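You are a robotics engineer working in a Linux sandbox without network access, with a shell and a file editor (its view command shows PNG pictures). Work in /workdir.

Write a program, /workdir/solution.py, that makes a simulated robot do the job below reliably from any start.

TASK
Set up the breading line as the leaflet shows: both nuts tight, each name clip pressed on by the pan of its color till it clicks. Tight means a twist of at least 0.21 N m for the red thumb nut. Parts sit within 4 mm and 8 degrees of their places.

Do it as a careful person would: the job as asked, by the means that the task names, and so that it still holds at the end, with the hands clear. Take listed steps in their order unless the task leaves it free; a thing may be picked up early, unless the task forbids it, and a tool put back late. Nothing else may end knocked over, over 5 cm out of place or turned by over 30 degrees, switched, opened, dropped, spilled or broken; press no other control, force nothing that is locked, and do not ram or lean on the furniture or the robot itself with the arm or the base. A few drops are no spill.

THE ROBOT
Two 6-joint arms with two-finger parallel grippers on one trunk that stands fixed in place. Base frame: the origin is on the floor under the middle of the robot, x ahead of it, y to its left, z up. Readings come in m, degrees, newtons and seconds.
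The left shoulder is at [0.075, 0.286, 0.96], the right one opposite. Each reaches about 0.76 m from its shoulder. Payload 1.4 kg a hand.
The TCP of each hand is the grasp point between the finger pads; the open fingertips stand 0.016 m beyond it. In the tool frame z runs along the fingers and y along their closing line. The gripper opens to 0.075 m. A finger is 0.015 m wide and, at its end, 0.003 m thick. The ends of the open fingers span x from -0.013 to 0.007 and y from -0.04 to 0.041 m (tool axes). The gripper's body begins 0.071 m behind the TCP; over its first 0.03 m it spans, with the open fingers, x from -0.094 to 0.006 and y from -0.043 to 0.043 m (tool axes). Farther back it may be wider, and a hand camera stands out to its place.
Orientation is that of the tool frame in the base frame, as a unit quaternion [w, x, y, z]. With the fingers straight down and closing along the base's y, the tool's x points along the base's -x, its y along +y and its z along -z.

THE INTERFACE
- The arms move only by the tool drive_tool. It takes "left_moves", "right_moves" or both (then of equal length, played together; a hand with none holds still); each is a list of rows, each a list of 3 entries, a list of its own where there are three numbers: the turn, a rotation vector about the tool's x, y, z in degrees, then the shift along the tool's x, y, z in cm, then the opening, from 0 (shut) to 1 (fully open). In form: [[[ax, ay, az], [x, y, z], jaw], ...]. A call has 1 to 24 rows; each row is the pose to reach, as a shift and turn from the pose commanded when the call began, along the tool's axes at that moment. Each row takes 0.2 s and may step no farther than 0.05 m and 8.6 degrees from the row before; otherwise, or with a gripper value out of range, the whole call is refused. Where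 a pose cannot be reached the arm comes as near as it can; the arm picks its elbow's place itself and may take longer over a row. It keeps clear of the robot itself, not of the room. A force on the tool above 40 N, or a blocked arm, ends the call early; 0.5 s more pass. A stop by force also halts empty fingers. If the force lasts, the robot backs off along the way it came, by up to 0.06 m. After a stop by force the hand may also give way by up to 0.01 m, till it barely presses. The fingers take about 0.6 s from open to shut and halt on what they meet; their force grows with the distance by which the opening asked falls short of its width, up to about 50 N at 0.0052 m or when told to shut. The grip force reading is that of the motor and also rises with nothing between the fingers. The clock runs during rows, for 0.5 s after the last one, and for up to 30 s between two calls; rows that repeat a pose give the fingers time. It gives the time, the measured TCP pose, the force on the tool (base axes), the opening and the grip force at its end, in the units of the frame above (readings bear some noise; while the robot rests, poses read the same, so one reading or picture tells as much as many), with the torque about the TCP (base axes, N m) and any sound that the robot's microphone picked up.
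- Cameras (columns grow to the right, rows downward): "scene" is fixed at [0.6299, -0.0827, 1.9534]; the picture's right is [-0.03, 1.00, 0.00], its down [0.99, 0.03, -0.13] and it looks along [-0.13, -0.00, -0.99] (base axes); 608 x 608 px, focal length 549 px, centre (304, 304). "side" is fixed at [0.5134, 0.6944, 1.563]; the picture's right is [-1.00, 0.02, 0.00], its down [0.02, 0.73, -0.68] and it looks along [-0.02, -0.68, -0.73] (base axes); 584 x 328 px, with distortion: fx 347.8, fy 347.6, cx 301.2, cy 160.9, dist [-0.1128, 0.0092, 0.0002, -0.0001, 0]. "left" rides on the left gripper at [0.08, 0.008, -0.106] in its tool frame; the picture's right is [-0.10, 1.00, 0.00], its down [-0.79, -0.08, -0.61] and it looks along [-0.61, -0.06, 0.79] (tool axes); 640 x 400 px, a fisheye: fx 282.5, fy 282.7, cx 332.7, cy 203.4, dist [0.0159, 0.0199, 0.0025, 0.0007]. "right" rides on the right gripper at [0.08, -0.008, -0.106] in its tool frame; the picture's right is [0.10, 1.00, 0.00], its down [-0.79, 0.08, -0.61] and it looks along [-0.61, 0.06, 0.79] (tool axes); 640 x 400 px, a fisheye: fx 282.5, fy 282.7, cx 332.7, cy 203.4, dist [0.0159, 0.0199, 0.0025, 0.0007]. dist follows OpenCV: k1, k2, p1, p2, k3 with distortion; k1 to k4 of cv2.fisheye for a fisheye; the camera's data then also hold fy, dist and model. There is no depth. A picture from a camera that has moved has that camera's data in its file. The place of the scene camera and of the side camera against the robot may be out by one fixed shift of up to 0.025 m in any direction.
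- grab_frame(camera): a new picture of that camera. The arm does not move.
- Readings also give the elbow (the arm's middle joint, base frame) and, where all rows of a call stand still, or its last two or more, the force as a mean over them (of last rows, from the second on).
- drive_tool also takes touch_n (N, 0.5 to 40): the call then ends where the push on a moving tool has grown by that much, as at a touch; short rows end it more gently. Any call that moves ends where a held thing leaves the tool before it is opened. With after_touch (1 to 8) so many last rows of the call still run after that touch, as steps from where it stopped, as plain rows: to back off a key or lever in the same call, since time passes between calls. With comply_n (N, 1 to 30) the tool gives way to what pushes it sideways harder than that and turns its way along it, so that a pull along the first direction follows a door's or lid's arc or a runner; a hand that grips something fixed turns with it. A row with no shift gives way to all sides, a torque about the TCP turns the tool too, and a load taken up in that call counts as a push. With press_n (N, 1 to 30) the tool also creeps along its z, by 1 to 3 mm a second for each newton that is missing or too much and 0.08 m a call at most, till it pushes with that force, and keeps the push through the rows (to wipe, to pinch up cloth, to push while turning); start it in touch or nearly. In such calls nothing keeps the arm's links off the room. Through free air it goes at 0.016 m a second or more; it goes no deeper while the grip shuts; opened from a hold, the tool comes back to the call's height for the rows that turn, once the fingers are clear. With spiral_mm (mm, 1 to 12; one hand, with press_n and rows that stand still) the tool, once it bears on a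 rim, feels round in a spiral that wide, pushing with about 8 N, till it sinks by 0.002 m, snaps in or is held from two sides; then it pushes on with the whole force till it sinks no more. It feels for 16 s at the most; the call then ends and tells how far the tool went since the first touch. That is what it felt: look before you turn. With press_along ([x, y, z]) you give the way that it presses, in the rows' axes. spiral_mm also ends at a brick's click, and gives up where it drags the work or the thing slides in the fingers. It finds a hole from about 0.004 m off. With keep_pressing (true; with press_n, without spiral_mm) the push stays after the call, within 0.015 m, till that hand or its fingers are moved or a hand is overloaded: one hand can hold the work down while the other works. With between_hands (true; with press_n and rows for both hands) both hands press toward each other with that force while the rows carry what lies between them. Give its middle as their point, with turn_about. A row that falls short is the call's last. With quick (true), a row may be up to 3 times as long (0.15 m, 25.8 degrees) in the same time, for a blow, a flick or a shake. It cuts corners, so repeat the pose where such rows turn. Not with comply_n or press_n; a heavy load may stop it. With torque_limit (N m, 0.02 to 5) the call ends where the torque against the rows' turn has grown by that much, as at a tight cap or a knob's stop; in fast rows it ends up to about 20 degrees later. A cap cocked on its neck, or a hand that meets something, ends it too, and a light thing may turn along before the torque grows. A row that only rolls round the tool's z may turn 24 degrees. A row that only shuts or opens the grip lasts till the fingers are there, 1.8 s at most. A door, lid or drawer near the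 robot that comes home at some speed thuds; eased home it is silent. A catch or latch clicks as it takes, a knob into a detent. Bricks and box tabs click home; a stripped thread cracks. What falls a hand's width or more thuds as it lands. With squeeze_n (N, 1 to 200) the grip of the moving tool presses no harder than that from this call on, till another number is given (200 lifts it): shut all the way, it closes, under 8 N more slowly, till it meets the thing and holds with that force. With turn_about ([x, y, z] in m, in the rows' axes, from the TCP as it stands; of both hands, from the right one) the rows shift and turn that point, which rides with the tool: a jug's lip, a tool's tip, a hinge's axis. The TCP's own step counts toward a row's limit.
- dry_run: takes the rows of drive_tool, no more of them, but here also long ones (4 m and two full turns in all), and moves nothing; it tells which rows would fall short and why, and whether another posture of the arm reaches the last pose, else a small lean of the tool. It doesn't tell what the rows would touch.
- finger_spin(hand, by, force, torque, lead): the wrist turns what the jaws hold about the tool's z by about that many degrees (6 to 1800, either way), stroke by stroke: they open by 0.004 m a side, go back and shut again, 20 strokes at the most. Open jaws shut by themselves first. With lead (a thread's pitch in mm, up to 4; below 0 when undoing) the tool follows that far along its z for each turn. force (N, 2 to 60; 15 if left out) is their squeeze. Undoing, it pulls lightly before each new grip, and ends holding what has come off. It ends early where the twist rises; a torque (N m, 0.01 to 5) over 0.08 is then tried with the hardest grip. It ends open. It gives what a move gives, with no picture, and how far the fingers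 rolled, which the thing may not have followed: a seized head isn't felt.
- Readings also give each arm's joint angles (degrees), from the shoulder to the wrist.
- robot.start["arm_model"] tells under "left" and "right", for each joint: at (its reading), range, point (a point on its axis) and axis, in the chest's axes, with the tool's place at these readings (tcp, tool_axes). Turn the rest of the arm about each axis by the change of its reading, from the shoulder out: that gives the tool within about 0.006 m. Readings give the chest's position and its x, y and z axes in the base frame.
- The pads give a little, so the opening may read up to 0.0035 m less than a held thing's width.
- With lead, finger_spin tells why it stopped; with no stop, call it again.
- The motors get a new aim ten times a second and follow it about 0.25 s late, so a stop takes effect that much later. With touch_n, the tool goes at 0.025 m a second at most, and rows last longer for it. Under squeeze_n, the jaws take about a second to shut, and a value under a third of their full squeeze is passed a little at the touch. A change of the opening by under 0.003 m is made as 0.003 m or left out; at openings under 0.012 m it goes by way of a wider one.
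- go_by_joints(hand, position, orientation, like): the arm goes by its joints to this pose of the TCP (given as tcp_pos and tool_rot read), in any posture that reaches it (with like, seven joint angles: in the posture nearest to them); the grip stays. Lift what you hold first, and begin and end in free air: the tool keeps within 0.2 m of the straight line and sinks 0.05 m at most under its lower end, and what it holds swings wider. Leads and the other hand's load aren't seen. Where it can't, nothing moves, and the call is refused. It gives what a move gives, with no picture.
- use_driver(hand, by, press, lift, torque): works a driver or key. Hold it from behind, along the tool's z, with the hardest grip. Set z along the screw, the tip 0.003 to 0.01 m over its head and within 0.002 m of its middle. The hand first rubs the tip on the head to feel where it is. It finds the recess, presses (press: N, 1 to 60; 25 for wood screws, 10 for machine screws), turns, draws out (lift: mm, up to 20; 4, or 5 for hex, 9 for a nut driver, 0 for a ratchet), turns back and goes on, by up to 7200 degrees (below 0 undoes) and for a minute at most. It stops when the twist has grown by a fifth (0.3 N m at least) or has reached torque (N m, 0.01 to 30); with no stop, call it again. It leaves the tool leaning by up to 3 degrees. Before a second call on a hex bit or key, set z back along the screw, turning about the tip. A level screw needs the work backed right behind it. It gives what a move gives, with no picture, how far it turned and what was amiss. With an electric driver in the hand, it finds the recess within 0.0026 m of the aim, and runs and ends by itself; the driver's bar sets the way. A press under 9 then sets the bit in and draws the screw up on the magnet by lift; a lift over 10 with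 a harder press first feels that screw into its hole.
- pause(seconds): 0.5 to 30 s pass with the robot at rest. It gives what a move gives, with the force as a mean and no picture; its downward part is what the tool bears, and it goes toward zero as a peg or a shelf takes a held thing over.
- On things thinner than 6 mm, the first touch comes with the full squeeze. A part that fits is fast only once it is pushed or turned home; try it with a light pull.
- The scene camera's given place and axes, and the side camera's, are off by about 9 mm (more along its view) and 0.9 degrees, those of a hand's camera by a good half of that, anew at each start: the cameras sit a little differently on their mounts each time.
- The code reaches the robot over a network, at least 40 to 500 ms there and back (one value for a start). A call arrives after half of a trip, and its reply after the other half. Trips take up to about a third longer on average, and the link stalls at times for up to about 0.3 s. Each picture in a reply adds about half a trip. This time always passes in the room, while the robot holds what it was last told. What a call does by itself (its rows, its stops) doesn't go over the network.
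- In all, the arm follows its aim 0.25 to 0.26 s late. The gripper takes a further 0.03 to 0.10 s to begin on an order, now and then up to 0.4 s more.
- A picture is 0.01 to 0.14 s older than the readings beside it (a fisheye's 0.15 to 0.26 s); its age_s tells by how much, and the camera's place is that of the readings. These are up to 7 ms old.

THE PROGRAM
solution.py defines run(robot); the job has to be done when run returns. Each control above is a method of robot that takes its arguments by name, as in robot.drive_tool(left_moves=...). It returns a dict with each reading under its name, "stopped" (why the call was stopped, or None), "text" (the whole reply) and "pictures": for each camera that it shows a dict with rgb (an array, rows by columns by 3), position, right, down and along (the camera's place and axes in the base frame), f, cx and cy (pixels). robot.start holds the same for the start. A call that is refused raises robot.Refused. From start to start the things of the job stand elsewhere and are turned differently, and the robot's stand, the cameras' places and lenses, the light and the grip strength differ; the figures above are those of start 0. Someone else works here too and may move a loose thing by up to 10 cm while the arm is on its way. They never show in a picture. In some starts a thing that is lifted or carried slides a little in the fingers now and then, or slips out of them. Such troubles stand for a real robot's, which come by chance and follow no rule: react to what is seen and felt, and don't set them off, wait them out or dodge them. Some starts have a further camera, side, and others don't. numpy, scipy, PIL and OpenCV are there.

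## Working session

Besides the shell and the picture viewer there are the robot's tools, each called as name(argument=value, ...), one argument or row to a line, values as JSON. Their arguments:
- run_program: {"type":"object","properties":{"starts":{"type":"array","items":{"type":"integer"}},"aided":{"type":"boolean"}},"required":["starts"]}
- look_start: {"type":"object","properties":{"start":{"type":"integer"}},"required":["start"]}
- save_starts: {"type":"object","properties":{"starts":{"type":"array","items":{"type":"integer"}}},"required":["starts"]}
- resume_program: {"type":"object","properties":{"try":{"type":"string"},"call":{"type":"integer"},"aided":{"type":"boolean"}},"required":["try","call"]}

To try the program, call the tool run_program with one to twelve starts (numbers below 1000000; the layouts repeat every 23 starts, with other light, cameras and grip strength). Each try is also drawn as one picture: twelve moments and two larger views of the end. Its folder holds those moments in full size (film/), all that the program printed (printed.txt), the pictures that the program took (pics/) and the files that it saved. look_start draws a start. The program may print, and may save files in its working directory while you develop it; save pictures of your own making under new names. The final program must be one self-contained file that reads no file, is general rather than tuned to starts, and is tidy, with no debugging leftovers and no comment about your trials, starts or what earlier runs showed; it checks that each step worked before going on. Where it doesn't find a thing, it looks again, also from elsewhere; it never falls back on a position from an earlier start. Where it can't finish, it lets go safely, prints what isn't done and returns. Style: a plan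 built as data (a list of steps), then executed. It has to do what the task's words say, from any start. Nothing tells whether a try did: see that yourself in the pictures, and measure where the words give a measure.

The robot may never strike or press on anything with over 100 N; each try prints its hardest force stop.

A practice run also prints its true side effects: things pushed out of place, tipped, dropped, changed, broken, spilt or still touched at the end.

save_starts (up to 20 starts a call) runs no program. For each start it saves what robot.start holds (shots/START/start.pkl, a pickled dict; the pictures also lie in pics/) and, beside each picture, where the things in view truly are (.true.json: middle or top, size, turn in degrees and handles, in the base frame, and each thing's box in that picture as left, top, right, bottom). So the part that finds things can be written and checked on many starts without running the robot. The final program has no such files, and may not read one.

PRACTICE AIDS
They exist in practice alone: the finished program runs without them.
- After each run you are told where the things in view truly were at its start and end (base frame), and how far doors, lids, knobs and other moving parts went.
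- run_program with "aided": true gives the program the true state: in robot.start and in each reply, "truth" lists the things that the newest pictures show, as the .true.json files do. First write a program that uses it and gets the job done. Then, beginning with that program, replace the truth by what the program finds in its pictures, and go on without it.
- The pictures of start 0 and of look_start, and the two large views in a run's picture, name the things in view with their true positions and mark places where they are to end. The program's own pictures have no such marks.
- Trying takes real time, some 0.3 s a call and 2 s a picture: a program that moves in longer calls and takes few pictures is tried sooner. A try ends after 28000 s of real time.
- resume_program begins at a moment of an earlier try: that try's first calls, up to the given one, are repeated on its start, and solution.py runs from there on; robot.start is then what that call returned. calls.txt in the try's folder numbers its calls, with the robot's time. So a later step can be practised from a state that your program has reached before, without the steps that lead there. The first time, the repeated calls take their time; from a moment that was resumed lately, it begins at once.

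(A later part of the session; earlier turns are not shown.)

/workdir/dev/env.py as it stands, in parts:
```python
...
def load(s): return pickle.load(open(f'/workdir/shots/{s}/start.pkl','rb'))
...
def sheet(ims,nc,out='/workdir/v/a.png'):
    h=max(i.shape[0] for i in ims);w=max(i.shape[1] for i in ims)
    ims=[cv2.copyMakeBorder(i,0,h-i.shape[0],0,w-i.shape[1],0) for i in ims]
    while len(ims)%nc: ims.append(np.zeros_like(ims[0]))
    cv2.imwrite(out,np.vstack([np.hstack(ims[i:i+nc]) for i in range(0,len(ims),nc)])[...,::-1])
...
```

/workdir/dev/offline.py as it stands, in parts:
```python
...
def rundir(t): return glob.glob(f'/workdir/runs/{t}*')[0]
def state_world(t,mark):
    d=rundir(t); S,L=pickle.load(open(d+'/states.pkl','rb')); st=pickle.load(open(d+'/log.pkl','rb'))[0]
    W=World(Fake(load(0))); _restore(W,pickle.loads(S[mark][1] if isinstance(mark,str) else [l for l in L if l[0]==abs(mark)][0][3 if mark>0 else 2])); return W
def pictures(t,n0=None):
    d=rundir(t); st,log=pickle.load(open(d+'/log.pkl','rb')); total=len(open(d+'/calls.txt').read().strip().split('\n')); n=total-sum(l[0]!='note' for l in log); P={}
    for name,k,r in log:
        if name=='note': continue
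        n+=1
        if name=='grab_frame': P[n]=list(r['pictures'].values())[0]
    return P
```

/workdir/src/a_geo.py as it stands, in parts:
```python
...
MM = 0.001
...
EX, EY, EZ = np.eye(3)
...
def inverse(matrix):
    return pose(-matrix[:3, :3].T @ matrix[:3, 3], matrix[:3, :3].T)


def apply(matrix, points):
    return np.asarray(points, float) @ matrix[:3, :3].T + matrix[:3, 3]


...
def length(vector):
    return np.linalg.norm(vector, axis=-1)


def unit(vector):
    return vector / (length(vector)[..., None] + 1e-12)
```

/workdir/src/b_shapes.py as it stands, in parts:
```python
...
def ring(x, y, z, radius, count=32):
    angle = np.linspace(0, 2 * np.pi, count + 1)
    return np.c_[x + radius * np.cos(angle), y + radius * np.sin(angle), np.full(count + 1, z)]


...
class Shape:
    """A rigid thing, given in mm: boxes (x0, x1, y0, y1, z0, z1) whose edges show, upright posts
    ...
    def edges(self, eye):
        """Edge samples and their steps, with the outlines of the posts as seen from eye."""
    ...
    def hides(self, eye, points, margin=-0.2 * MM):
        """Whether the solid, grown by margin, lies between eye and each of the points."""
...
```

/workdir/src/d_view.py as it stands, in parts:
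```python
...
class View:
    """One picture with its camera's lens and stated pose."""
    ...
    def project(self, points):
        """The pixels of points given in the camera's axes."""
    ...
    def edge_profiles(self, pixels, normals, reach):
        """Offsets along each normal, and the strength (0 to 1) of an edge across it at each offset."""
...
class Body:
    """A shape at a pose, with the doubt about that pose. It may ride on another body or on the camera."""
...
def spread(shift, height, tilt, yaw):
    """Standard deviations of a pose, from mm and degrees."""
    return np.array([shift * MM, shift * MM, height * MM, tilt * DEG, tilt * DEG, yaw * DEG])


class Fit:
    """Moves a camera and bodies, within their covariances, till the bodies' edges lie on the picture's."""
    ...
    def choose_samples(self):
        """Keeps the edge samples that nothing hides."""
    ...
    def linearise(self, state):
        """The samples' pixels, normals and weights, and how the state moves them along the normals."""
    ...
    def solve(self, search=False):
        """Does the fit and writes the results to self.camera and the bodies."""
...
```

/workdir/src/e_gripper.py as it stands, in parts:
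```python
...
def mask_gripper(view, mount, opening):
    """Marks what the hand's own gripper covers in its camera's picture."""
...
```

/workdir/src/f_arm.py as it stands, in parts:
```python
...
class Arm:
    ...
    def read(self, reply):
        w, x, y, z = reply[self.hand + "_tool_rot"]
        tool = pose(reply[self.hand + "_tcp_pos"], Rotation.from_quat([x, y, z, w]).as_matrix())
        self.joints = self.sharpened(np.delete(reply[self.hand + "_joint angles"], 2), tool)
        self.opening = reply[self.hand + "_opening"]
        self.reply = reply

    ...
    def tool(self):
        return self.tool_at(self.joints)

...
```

View /workdir/v/leaflet.png

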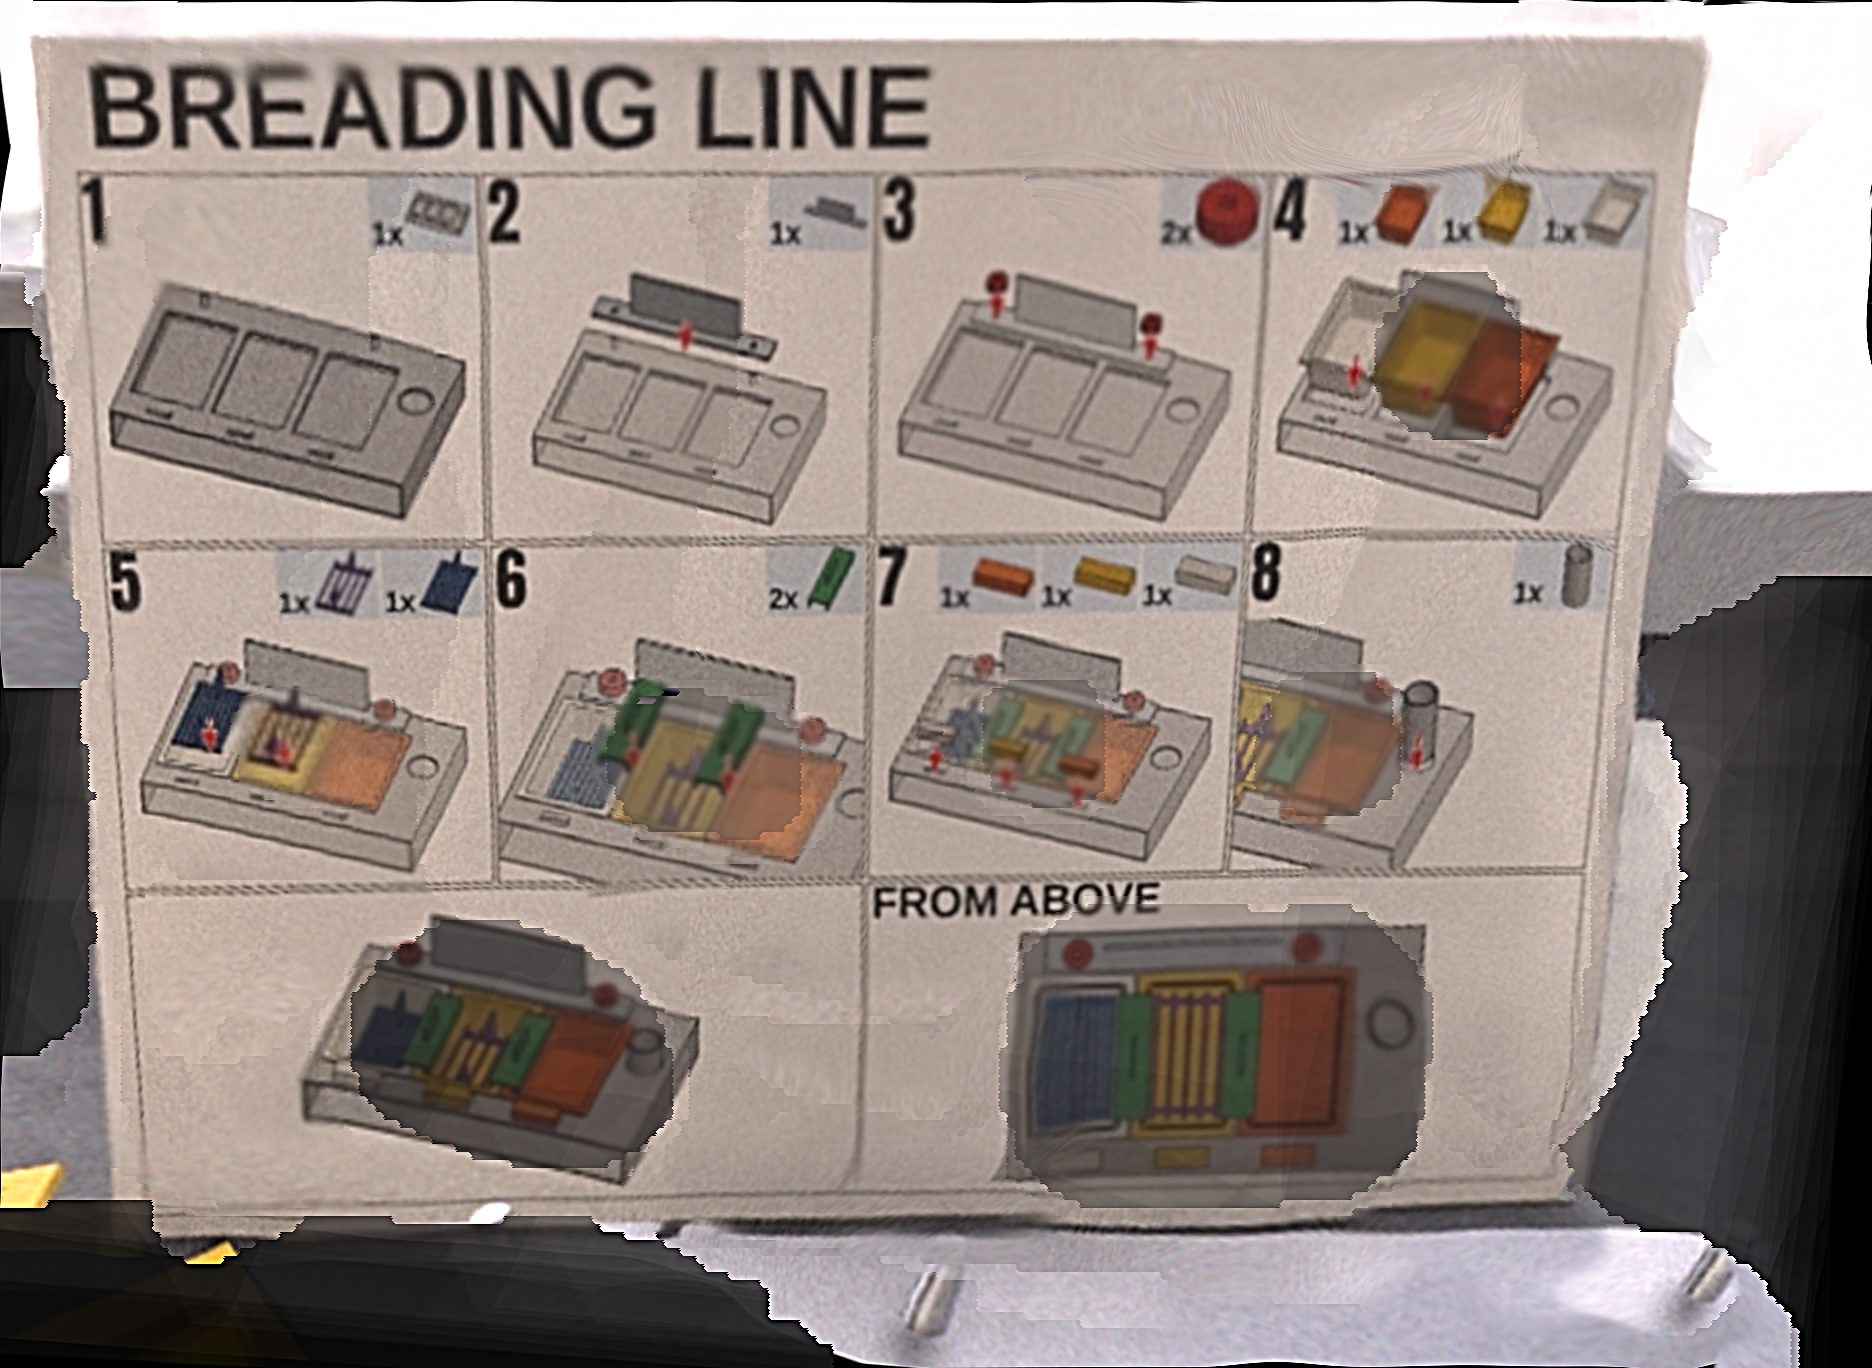

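```bash
cd /workdir && cat dev/e6.py && ls runs/020_start21 runs/020_start21/fit && cat dev/models.py && cat shots/21/pics/000_scene.true.json | python -c "
import json,sys
for o in json.load(sys.stdin)['things']: print({k:v for k,v in o.items() if k!='box'})"
```

```text
def peek(world,arm,p,head,pitch,at=(0.03,0,0.012)):
    take_turn(world,arm); arm.jaw=FULL_OPENING
    T=pose(p,ori(head,pitch))@pose(-np.array(at)); T=raised(T,height_to_clear(world,arm,T,3)+0.004)
    if not np.isfinite(reach_cost(arm,T[None])[0]): print('skip',p,head,pitch); return
    travel(world,arm,T); world.look(arm,True); print(world.robot.n,end=' ')
def body(world):
    L,R=world.arms; P=world.parts; F=world.frame.pose; at=lambda n,*p:apply(P[n].pose,np.array(p)*MM)
    for p,views in((at('frame',-110,98,65),((0,48),(-30,50),(20,45))),(at('frame',-105,-98,60),((0,10),(-60,25),(0,42))),(at('frame',0,-98,60),((-90,10),(-40,40))),
                   (at('guard',-110,0,5),((-90,0),(-90,30),(0,10),(-40,35))),(at('nut 1',0,0,8),((0,0),(0,40))),(at('egg clip',0,0,7),((0,0),(-60,10))),(at('white pan',0,-60,45),((0,20),(60,45)))):
        for h,t in views: peek(world,L,p,h,t)
    for p,views in((at('frame',190,31,56),((30,40),(0,45))),(at('draining grid',0,0,10),((0,0),(0,48),(60,48),(90,20))),(at('sifting grid',0,0,10),((20,50),)),(at('bridge 2',0,50,10),((0,0),(90,30),(60,45))),(at('bridge 2',0,0,15),((0,20),)),(at('cup',0,0,60),((0,0),(0,50)))):
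        for h,t in views: peek(world,R,p,h,t)
    for holder,viewer,n in((L,R,'egg clip'),(R,L,'draining grid'),(R,L,'bridge 2'),(L,R,'nut 1')):
        part=P[n]; s=SIDE[holder.hand]; k=part.kind
        c=grasp_costs(holder,k,part.pose,world.terrain(),FINGER_ROOM)+3*k.costs; assert c.min()<8; home=part.pose
        pick(world,holder,part,c.argmin()); print('\n',n,holder.opening,g6(gap(inverse(part.in_hand),k.grasps[c.argmin()])),end=' ')
        travel(world,holder,pose((0.38,0.02*s,1.0),ori(-60*s,80)))
        p=apply(holder.tool@part.in_hand,(0,0,0))
        for pitch in(95,115):
            T=pose(p,ori(60*s,pitch))@pose((-0.035,0,-0.045)); 
            if pitch==95: viewer.jaw=FULL_OPENING; viewer.swing(viewer.joints_for(T@pose((0,0,-0.08)))[0])
            viewer.line(T); viewer.picture(); print(world.robot.n,end=' ')
        viewer.line(T@pose((0,0,-0.08))); viewer.swing(PARKED)
        goal=lambda:home@inverse(part.in_hand)
        travel(world,holder,raised(goal(),0.03)); world.look(holder,True); close_in(world,holder,part,goal,(0.006,)); holder.line(goal()); let_go(world,holder); holder.line(raised(holder.tool,0.05)); world.look(holder,True); print(g6(gap(part.pose,home)))
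def run(robot): guarded(robot,body)
runs/020_start21:
calls.txt
film
film.png
fit
log.pkl
pics
printed.txt
solution.py
states.pkl

runs/020_start21/fit:
0024.jpg
0026.jpg
0028.jpg
0030.jpg
0032.jpg
0034.jpg
0037.jpg
0039.jpg
0042.jpg
0044.jpg
0046.jpg
0048.jpg
0050.jpg
0052.jpg
0054.jpg
0056.jpg
0058.jpg
0060.jpg
0064.jpg
0066.jpg
0068.jpg
0070.jpg
0073.jpg
0076.jpg
0079.jpg
0081.jpg
0083.jpg
0085.jpg
0087.jpg
0092.jpg
0094.jpg
0096.jpg
0099.jpg
0112.jpg
0114.jpg
0118.jpg
0123.jpg
0125.jpg
0127.jpg
0132.jpg
0146.jpg
0148.jpg
0152.jpg
0154.jpg
0159.jpg
0162.jpg
0165.jpg
PAR=dict(
 frame=dict(x0=-165,x1=220,y0=-115,y1=120,deck=56,dt=3,ft=3,wt=3,wx=45.5,wy=73,pitch=105,sx=110,sy=98,sr=3,st=76,ry=-98,rl=15,rw=4,rh=6,hx=190,hy=30,hr=21),
 pan=dict(ox=50.5,oy=78,top=50,rt=2,ix=42.5,iy=70,bx=38.5,by=65),
 guard=dict(l=140,w=17.5,t=5,wl=85,wt=2,top=75,hx=110,hr=4.5,wy=0),
 nut=dict(r=14,h=16,hr=4),
 clip=dict(l=26,w=10,h=14),
 bridge=dict(w=16.5,l=60,top=13.5,t=3,leg=2.5,lx=16.5,fl=20,ft=2,h=30),
 cup=dict(r=19.5,ri=17.5,h=85),
 drain=dict(w=33.3,l=60,bw=1.7,z0=9,z1=12,cy=52,cw=2,cx=33,c0=4,ty0=36,ty1=57.5,tw=2,h=42),
 sift=dict(w=33.3,l=60,bw=2.5,z0=9,z1=12,cy=52,cw=2,cx=33,c0=4,ty0=36,ty1=57.5,tw=2,h=42),
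)
class NS:
    def __init__(s,d): s.__dict__.update(d)
def build(kind,par=None):
    p=NS(par or PAR[kind])
    if kind=='frame':
        z=(p.deck-p.dt,p.deck)
        xs=[p.x0]+[c+s*p.wx for c in(-p.pitch,0,p.pitch) for s in(-1,1)]+[p.x1]
        b=[(p.x0,p.x1,p.y0,-p.wy,*z),(p.x0,p.x1,p.wy,p.y1,*z)]+[(xs[i],xs[i+1],-p.wy-1,p.wy+1,*z) for i in range(0,8,2)]
        b+=[(p.x0,p.x1,p.y0,p.y1,0,p.ft),(p.x0,p.x0+p.wt,p.y0,p.y1,1,p.deck-1),(p.x1-p.wt,p.x1,p.y0,p.y1,1,p.deck-1)]
        b+=[(c-p.rl,c+p.rl,p.ry-p.rw,p.ry+p.rw,p.deck-1,p.deck+p.rh) for c in(-p.pitch,0,p.pitch)]
        return Shape(b,[(s*p.sx,p.sy,p.sr,p.deck,p.st) for s in(-1,1)],[ring(p.hx,p.hy,p.deck,p.hr)],spacing=4)
    if kind=='pan':
        o=[[(-p.ox,-p.oy,z),(p.ox,-p.oy,z),(p.ox,p.oy,z),(-p.ox,p.oy,z),(-p.ox,-p.oy,z)] for z in(p.top,p.top-p.rt)]
        z=(p.top-p.rt,p.top)
        bl=[(-p.ox,-p.ix,-p.oy,p.oy,*z),(p.ix,p.ox,-p.oy,p.oy,*z),(-p.ox,p.ox,-p.oy,-p.iy,*z),(-p.ox,p.ox,p.iy,p.oy,*z),(-p.bx,p.bx,-p.by,p.by,0,p.top-3)]
        return Shape([],[],o+rounded(p.ix,p.iy,p.top,8)+rounded(p.bx,p.by,0,8),bl,spacing=3)
    if kind=='guard':
        return Shape([(-p.l,p.l,-p.w,p.w,0,p.t),(-p.wl,p.wl,p.wy-p.wt,p.wy+p.wt,1,p.top)],[],[ring(s*p.hx,0,p.t,p.hr,12) for s in(-1,1)],spacing=3)
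    if kind=='nut': return Shape([],[(0,0,p.r,0,p.h)],[ring(0,0,p.h,p.hr,12)])
    if kind=='clip': return Shape([(-p.l,p.l,-p.w,p.w,0,p.h)])
    if kind=='cup': return Shape([],[(0,0,p.r,0,p.h)],[ring(0,0,p.h,p.ri)],spacing=3)
    if kind=='bridge':
        return Shape([(-p.w,p.w,-p.l,p.l,p.top-p.t,p.top),(-p.lx,p.leg-p.lx,-p.l,p.l,0,p.top-1),(p.lx-p.leg,p.lx,-p.l,p.l,0,p.top-1),(-p.ft,p.ft,-p.fl,p.fl,p.top-1,p.h)])
    if kind in('drain','sift'):
        n=5 if kind=="drain" else 9
        b=[(x-p.bw,x+p.bw,-p.l,p.l,p.z0,p.z1) for x in np.linspace(p.bw-p.w,p.w-p.bw,n)]
        for s in(-1,1):
            b+=[(-p.cx,p.cx,s*p.cy-p.cw,s*p.cy+p.cw,p.c0,p.z0),(-p.tw,p.tw,*sorted((s*p.ty0,s*p.ty1)),p.z0,p.h)]
        return Shape(b,spacing=3)
KIND={'breading frame':'frame','white breading pan':'pan','yellow breading pan':'pan','orange breading pan':'pan','sifting grid':'sift','draining grid':'drain','drip bridge':'bridge','fork cup':'cup','splash guard':'guard','starch name clip':'clip','egg name clip':'clip','crumbs name clip':'clip','red thumb nut':'nut'}
def true_pose(t):
    T=flat_pose(t['centre'][0],t['centre'][1],t['yaw'],t['foot_top_z'][0])
    return T@pose((-0.0275,-0.0015,0)) if t['name']=='breading frame' else T
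{'name': 'breading frame', 'centre': [0.571, 0.168, 0.778], 'size': [0.385, 0.233, 0.076], 'yaw': -91.0, 'tilt': 0, 'foot_top_z': [0.74, 0.816]}
{'name': 'white breading pan', 'centre': [0.464, 0.555, 0.765], 'size': [0.101, 0.156, 0.05], 'yaw': 10.0, 'tilt': 0, 'foot_top_z': [0.74, 0.79]}
{'name': 'yellow breading pan', 'centre': [0.638, 0.485, 0.765], 'size': [0.101, 0.156, 0.05], 'yaw': -68.0, 'tilt': 0, 'foot_top_z': [0.74, 0.79]}
{'name': 'orange breading pan', 'centre': [0.324, 0.551, 0.765], 'size': [0.101, 0.156, 0.05], 'yaw': -4.0, 'tilt': 0, 'foot_top_z': [0.74, 0.79]}
{'name': 'sifting grid', 'centre': [0.664, -0.127, 0.761], 'size': [0.067, 0.12, 0.042], 'yaw': 148.0, 'tilt': 0, 'foot_top_z': [0.74, 0.782]}
{'name': 'draining grid', 'centre': [0.463, -0.118, 0.761], 'size': [0.067, 0.12, 0.042], 'yaw': 158.0, 'tilt': 0, 'foot_top_z': [0.74, 0.782]}
{'name': 'drip bridge', 'centre': [0.536, -0.301, 0.755], 'size': [0.033, 0.12, 0.03], 'yaw': -83.0, 'tilt': 0, 'foot_top_z': [0.74, 0.77]}
{'name': 'drip bridge', 'centre': [0.294, -0.069, 0.755], 'size': [0.033, 0.12, 0.03], 'yaw': -172.0, 'tilt': 0, 'foot_top_z': [0.74, 0.77]}
{'name': 'fork cup', 'centre': [0.453, -0.235, 0.782], 'size': [0.039, 0.039, 0.085], 'yaw': 120.0, 'tilt': 0, 'foot_top_z': [0.74, 0.825]}
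{'name': 'splash guard', 'centre': [0.363, 0.183, 0.777], 'size': [0.28, 0.035, 0.075], 'yaw': -91.0, 'tilt': 0, 'foot_top_z': [0.74, 0.815]}
{'name': 'starch name clip', 'centre': [0.271, 0.207, 0.747], 'size': [0.052, 0.02, 0.014], 'yaw': 174.0, 'tilt': 0, 'foot_top_z': [0.74, 0.754]}
{'name': 'egg name clip', 'centre': [0.27, 0.286, 0.747], 'size': [0.052, 0.02, 0.014], 'yaw': 91.0, 'tilt': 0, 'foot_top_z': [0.74, 0.754]}
{'name': 'crumbs name clip', 'centre': [0.275, 0.147, 0.747], 'size': [0.052, 0.02, 0.014], 'yaw': 106.0, 'tilt': 0, 'foot_top_z': [0.74, 0.754]}
{'name': 'red thumb nut', 'centre': [0.321, 0.404, 0.748], 'size': [0.028, 0.028, 0.016], 'yaw': -36.0, 'tilt': 0, 'foot_top_z': [0.74, 0.756]}
{'name': 'red thumb nut', 'centre': [0.302, 0.074, 0.748], 'size': [0.028, 0.028, 0.016], 'yaw': 37.0, 'tilt': 0, 'foot_top_z': [0.74, 0.756]}
```

```bash
cd /workdir && export OMP_NUM_THREADS=1 OPENBLAS_NUM_THREADS=1 && cat > /tmp/x.py <<'E'
exec(open('/workdir/dev/offline.py').read())
P=pictures('020'); print(sorted(P))
ims=[]
for n in (105,107,170,172):
    im=P[n]['rgb'][::-1,::-1].copy(); ims.append(im)
sheet(ims,2)
E
python /tmp/x.py
```

```text
[24, 26, 28, 30, 32, 34, 37, 39, 42, 44, 46, 48, 50, 52, 54, 56, 58, 60, 64, 66, 68, 70, 73, 76, 79, 81, 83, 85, 87, 92, 94, 96, 99, 105, 107, 112, 114, 118, 123, 125, 127, 132, 138, 140, 146, 148, 152, 154, 159, 162, 165, 170, 172]
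```

View /workdir/v/a.png

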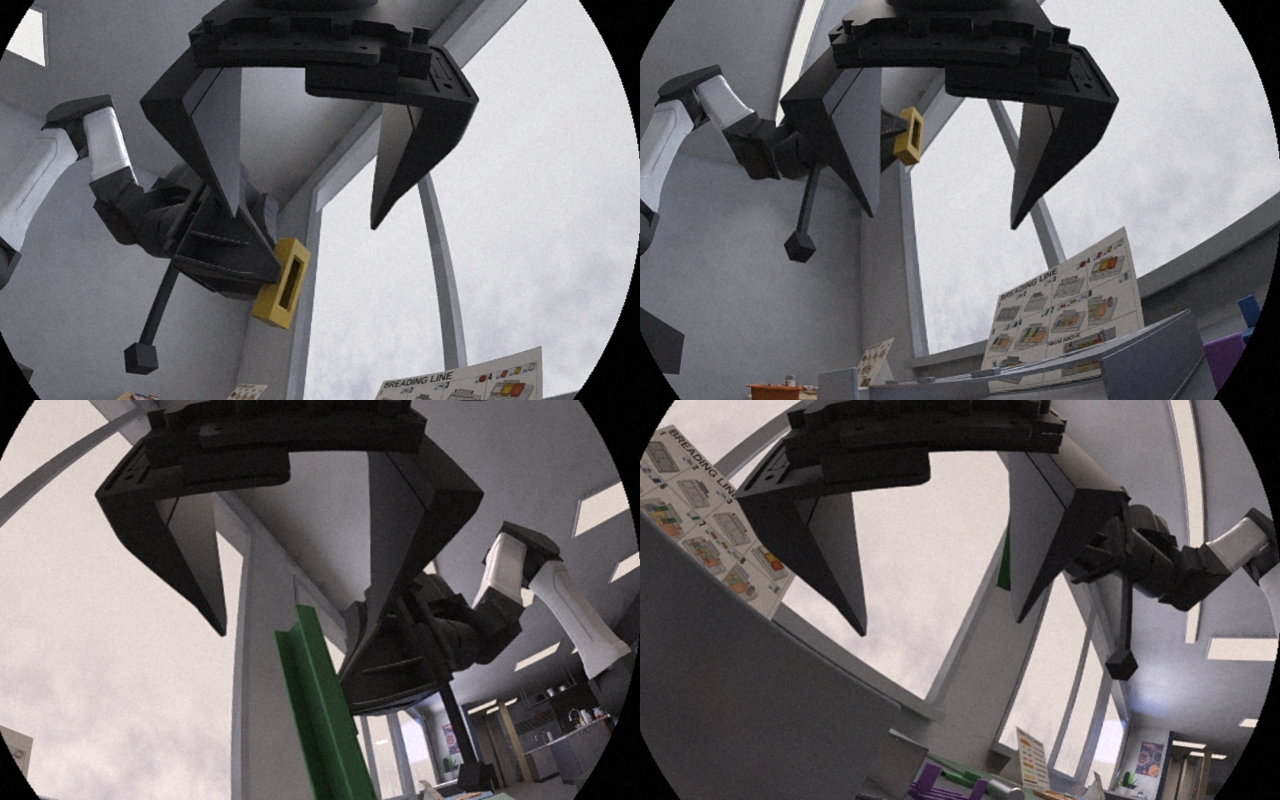

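```bash
cd /workdir && export OMP_NUM_THREADS=1 OPENBLAS_NUM_THREADS=1 && cat > dev/close.py <<'E'
exec(open('/workdir/dev/offline.py').read())
def zoom(t,P,n,name,pt,half=22,size=400,shape=None,refit=False):
    """virtual pinhole view centred on part point; half = mm half width"""
    W=state_world(t,n); d=rundir(t); L=pickle.load(open(d+'/states.pkl','rb'))[1]; hand=[l for l in L if l[0]==n][0][1]
    arm=[a for a in W.arms if a.hand==hand][0]; v=View(P[n]); cam=arm.tool@arm.mount; part=W.parts[name]
    shape=shape or part.shape; at=part.pose
    if refit:
        mask_gripper(v,arm.mount,arm.opening); b=Body('p',shape,at,spread(1,.3,.2,.5)); Fit(v,cam,np.zeros((6,6)),[b]).solve(); at=b.pose
    c=apply(at,np.array(pt)*MM); z=unit(c-cam[:3,3]); x=unit(np.cross(z,EZ)); y=np.cross(z,x); D=length(c-cam[:3,3])
    g=np.linspace(-half,half,size)*MM; G=c+g[None,:,None]*x+g[:,None,None]*y
    px=v.project(apply(inverse(cam),G)).astype('f4'); im=cv2.remap(v.rgb,px[...,0],px[...,1],cv2.INTER_LANCZOS4).astype('f4')
    lo,hi=np.percentile(im,[0.5,99.5]); im=(255*((im-lo)/(hi-lo)).clip(0,1)**.8).astype('u1')
    eye=apply(inverse(at),cam[:3,3]); pts,_=shape.edges(eye); pts=pts[~shape.hides(eye,pts)]; r=apply(at,pts)-cam[:3,3]; r=r/(r@z)[:,None]*D
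    for a,b in zip(r@x,r@y):
        cv2.circle(im,(int((a/MM+half)/2/half*(size-1)*8),int((b/MM+half)/2/half*(size-1)*8)),9,(0,255,0),-1,cv2.LINE_AA,3)
    cv2.putText(im,f'{n} d{D/MM:.0f}',(4,18),0,.5,(255,255,0),1)
    return im
E
cat > /tmp/x.py <<'E'
exec(open('/workdir/dev/close.py').read())
P=pictures('020'); z=lambda *a,**k:zoom('020',P,*a,**k)
ims=[z(n,'frame',(-110,98,66),18) for n in (24,26,28)]+[z(30,'frame',(-105,-98,60))]
ims+=[z(n,'frame',(-105,-98,60)) for n in (32,34)]+[z(n,'frame',(0,-98,60)) for n in (37,39)]
ims+=[z(n,'guard',(-110,0,5),35) for n in (42,44,46,48)]
sheet(ims,4)
E
python /tmp/x.py
```

```text
(no output)
```

View /workdir/v/a.png

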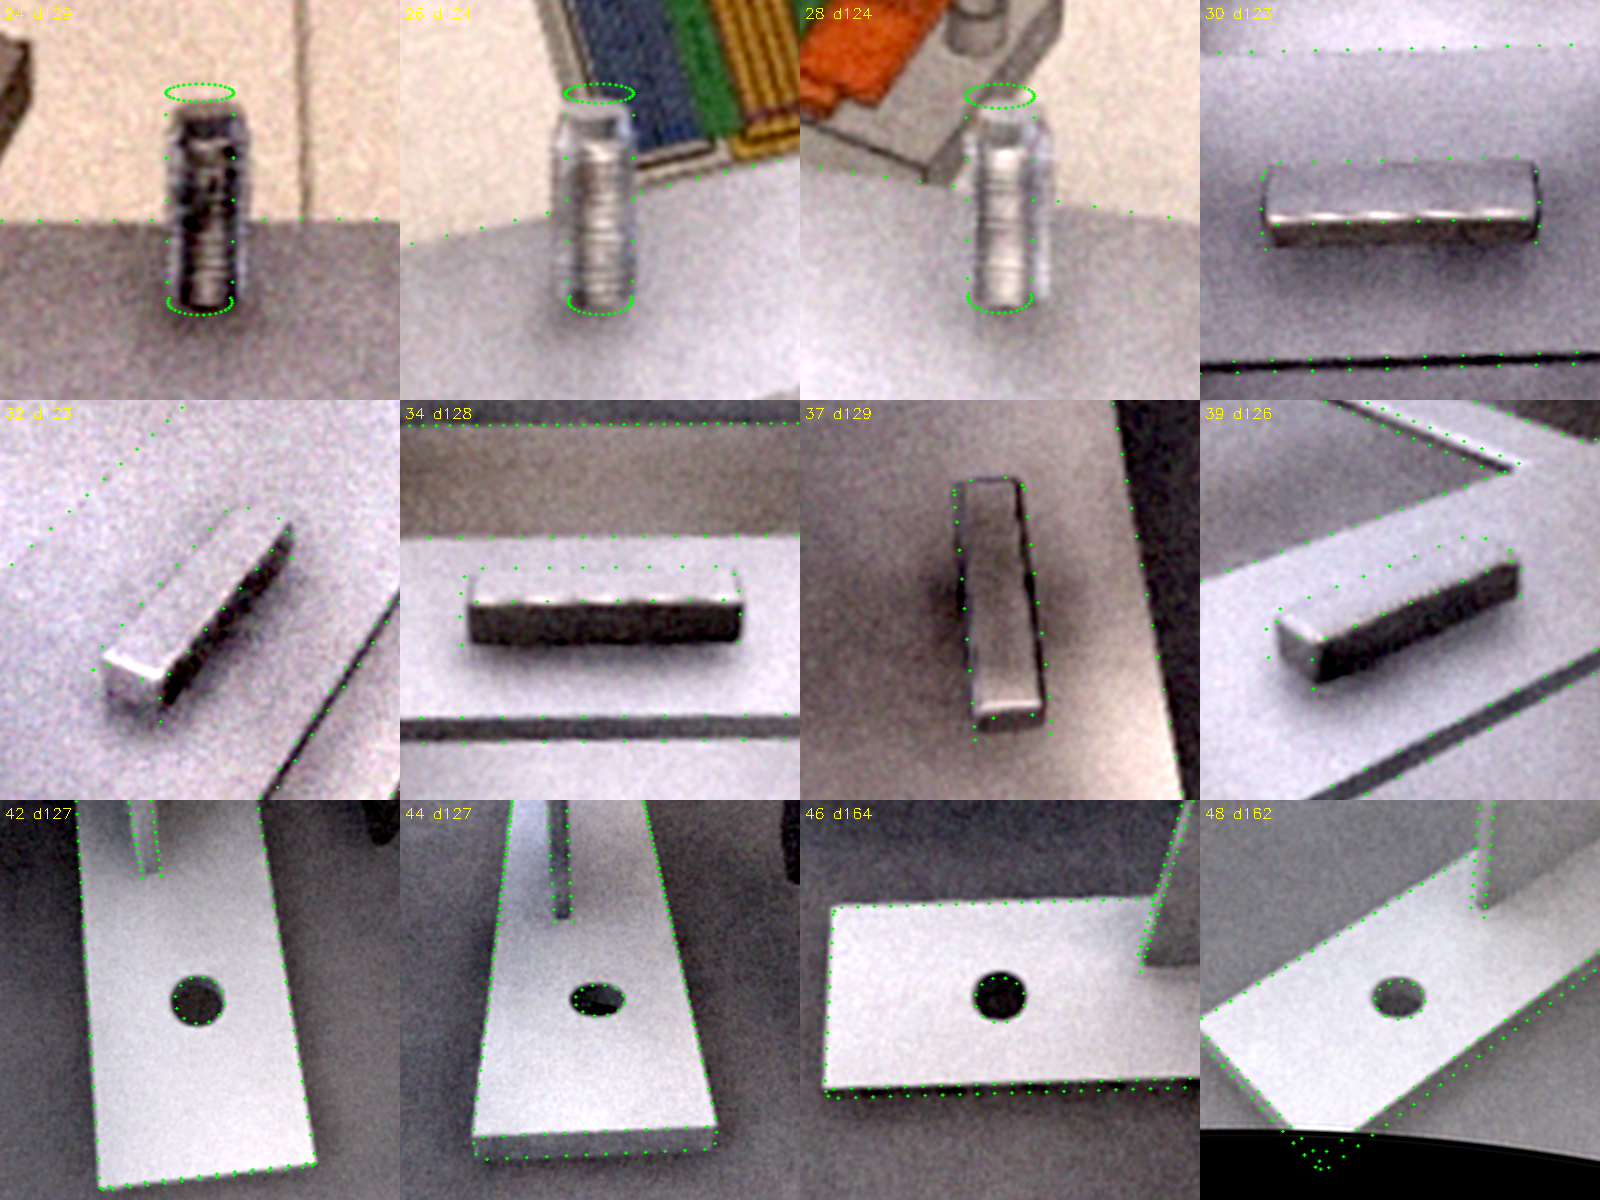

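```bash
cd /workdir && export OMP_NUM_THREADS=1 OPENBLAS_NUM_THREADS=1 && cat > /tmp/x.py <<'E'
exec(open('/workdir/dev/close.py').read())
P=pictures('020'); z=lambda *a,**k:zoom('020',P,*a,**k)
ims=[z(n,'nut 1',(0,0,8),22) for n in (50,52)]+[z(n,'egg clip',(0,0,7),32) for n in (54,)]+[z(n,'white pan',(0,-60,35),65) for n in (58,60)]
ims+=[z(n,'frame',(190,31,56),35) for n in (64,)]+[z(n,'draining grid',(0,0,15),70) for n in (66,68,70,73)]+[z(n,'sifting grid',(0,0,15),70) for n in (76,)]
ims+=[z(n,'bridge 2',(0,30,10),45) for n in (79,81,83)]+[z(n,'cup',(0,0,50),55) for n in (85,87)]
sheet(ims,4)
E
python /tmp/x.py
```

```text
<string>:12: RuntimeWarning: invalid value encountered in divide
<string>:12: RuntimeWarning: invalid value encountered in cast
```

View /workdir/v/a.png

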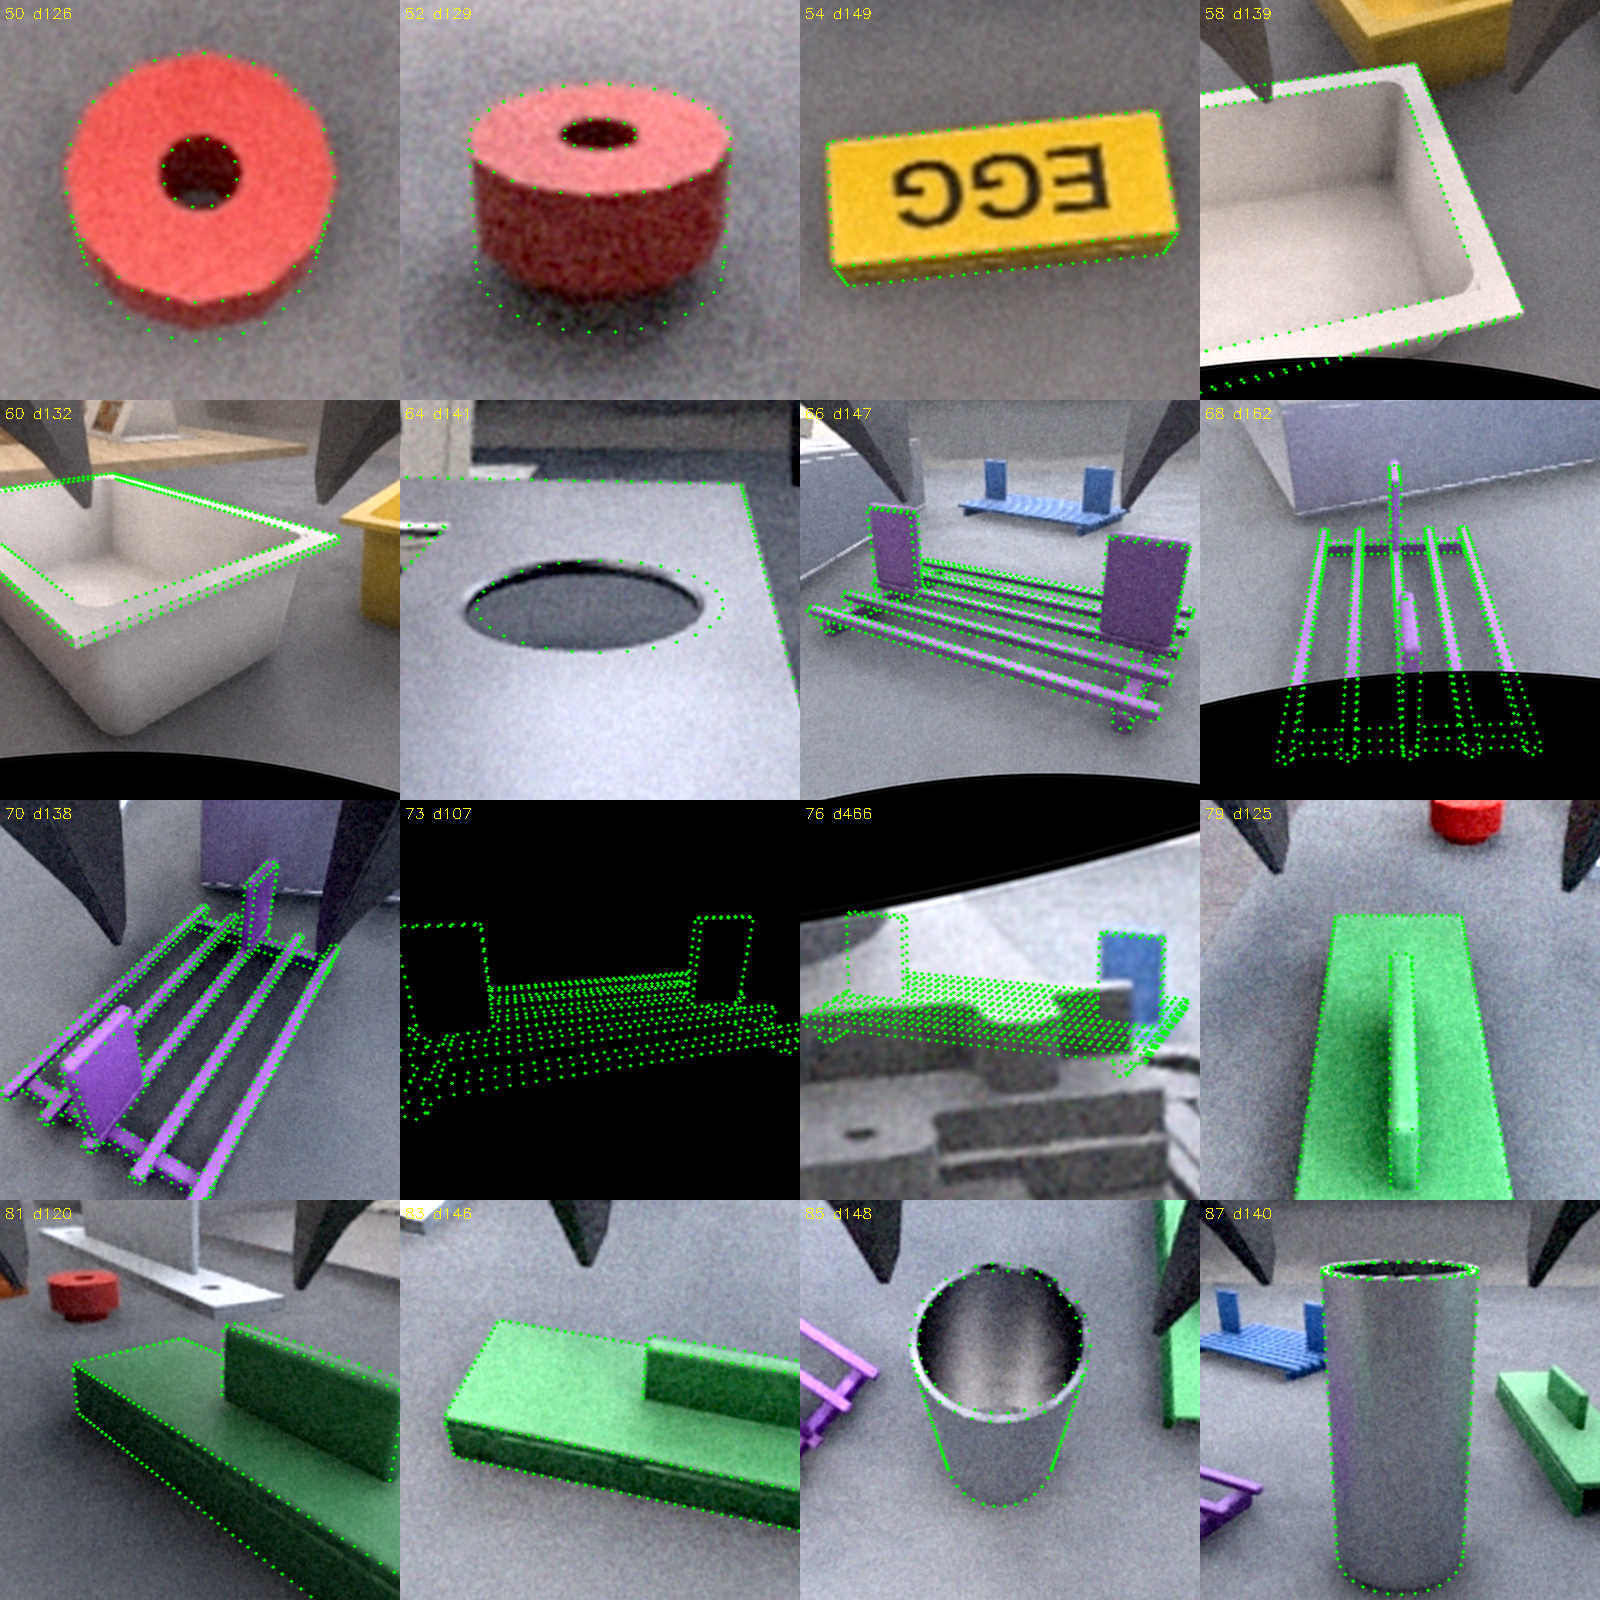

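```bash
cd /workdir && export OMP_NUM_THREADS=1 OPENBLAS_NUM_THREADS=1 && cat > dev/dims2.py <<'E'
exec(open('/workdir/dev/offline.py').read())
def mkframe(p):
    p=NS(p); z=(p.deck-p.dt,p.deck)
    xs=[p.x0]+[c+s*p.wx for c in(-p.pitch,0,p.pitch) for s in(-1,1)]+[p.x1]
    b=[(p.x0,p.x1,p.y0,p.wy0,*z),(p.x0,p.x1,p.wy1,p.y1,*z)]+[(xs[i],xs[i+1],p.wy0-1,p.wy1+1,*z) for i in range(0,8,2)]
    b+=[(p.x0,p.x1,p.y0,p.y1,0,p.ft),(p.x0,p.x0+p.wt,p.y0,p.y1,1,p.deck-1),(p.x1-p.wt,p.x1,p.y0,p.y1,1,p.deck-1)]
    b+=[(c-p.rl,c+p.rl,p.ry-p.rw,p.ry+p.rw,p.deck-1,p.deck+p.rh) for c in(-p.pitch,0,p.pitch)]
    return Shape(b,[(s*p.sx,p.sy,p.sr,p.deck,p.st) for s in(-1,1)],[ring(p.hx,p.hy,p.deck,p.hr),ring(p.hx,p.hy,p.deck-p.dt,p.hr)],spacing=2)
par=dict(x0=-165,x1=220,y0=-115,y1=119,deck=56,dt=3,ft=3,wt=3,wx=45.5,wy0=-73,wy1=73,pitch=105,sx=110,sy=98,sr=3.8,st=74,ry=-98,rl=15,rw=3.5,rh=5,hx=187,hy=30,hr=21)
P=pictures('020'); L=pickle.load(open(rundir('020')+'/states.pkl','rb'))[1]
cases=[]
for n,hand,_,_ in L:
    if n>87: break
    W=state_world('020',n); arm=[a for a in W.arms if a.hand==hand][0]
    if W.frame.seen<120: continue
    v=View(P[n]); mask_gripper(v,arm.mount,arm.opening)
    cam=arm.tool@arm.mount
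    # mask what other parts hide
    for q in W.parts.values():
        if q is not W.frame:
            c=apply(inverse(cam)@q.pose,q.shape.points)
            if length(c).min()<length(apply(inverse(cam)@W.frame.pose,W.frame.shape.points)).mean() and (c[:,2]>0).all():
                cv2.fillConvexPoly(v.usable,cv2.convexHull(v.project(c).astype('i4')),0)
    cases.append((n,v,cam,W.frame.pose))
print([c[0] for c in cases])
# residuals with fixed samples
def resid(par):
    sh=mkframe(par); out=[]
    for n,v,cam,at in cases:
        b=Body('f',sh,at,np.zeros(6)); f=Fit(v,cam,np.diag(spread(2,2,.5,.5)**2),[b]).solve(); out.append((f,b))
    return out
def score(par,fits):
    sh=mkframe(par); tot=0
    for f,b in fits:
        bb=Body('f',sh,b.pose,np.zeros(6)); g=Fit(f.view,f.camera,np.diag(spread(.01,.01,.001,.001)**2),[bb]); g.choose_samples()
        px,nm,w,_=g.linearise(g.state); off,st=f.view.edge_profiles(px,nm,2)
        # mean sharp edge strength at the sample minus a constant, so that adding samples is neutral
        k=np.exp(-0.5*(off/0.5)**2); s=(st*k).sum(1)/k.sum(); tot+=(w*(s-st.mean(1))).sum()
    return tot
for it in range(2):
    fits=resid(par)
    for k in par:
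        ds=np.array([-1,-.5,0,.5,1]); sc=np.array([score({**par,k:par[k]+d},fits) for d in ds]); i=sc.argmax()
        d=ds[i] if i in(0,4) else ds[i]+0.25*(sc[i+1]-sc[i-1])/(2*sc[i]-sc[i-1]-sc[i+1])
        par[k]=round(par[k]+d,2); print(k,par[k],(sc-sc.max()).round(0),flush=True) if it else None
E
time python dev/dims2.py
```

```text
[24, 26, 28, 30, 32, 34, 37, 39, 42, 44, 46, 48, 50, 52, 56, 58, 64, 66, 68, 70, 76, 79, 81, 83, 85, 87]
x0 -165.01 [-75. -21.   0. -29. -96.]
x1 219.75 [-34.  -8.   0. -20. -49.]
y0 -114.91 [-291. -102.    0.  -68. -245.]
y1 118.6 [-29.  -3.   0. -21. -65.]
deck 55.86 [-590. -141.    0. -227. -737.]
dt 2.99 [-164.  -64.    0.  -63. -209.]
ft 3.13 [-84. -20.   0. -16. -87.]
wt 2.8 [-20.  -6.   0.  -8. -24.]
wx 45.8 [-94. -56.   0. -25. -80.]
wy0 -73.32 [-44. -16.   0. -15. -43.]
wy1 73.42 [-32. -19.   0.  -1.  -3.]
pitch 105.37 [-68. -38.   0. -27. -62.]
sx 109.72 [-11.  -7.   0.  -6. -12.]
sy 98.12 [-10.  -3.   0.  -2.  -6.]
sr 3.71 [-10.  -7.   0.  -9. -22.]
st 74.04 [-5. -2.  0. -3. -6.]
ry -97.86 [-32.  -4.   0.  -9. -30.]
rl 14.78 [-15.  -6.   0.  -5.  -9.]
rw 3.73 [-31. -10.   0.  -7. -36.]
rh 5.43 [-47. -20.   0.  -6. -28.]
hx 187.6 [-0. -0.  0. -0. -2.]
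hy 29.57 [-1.  0. -0. -1. -2.]
hr 20.9 [-3. -1.  0. -2. -4.]
real	1m19.721s
user	1m17.222s
sys	0m0.439s
```

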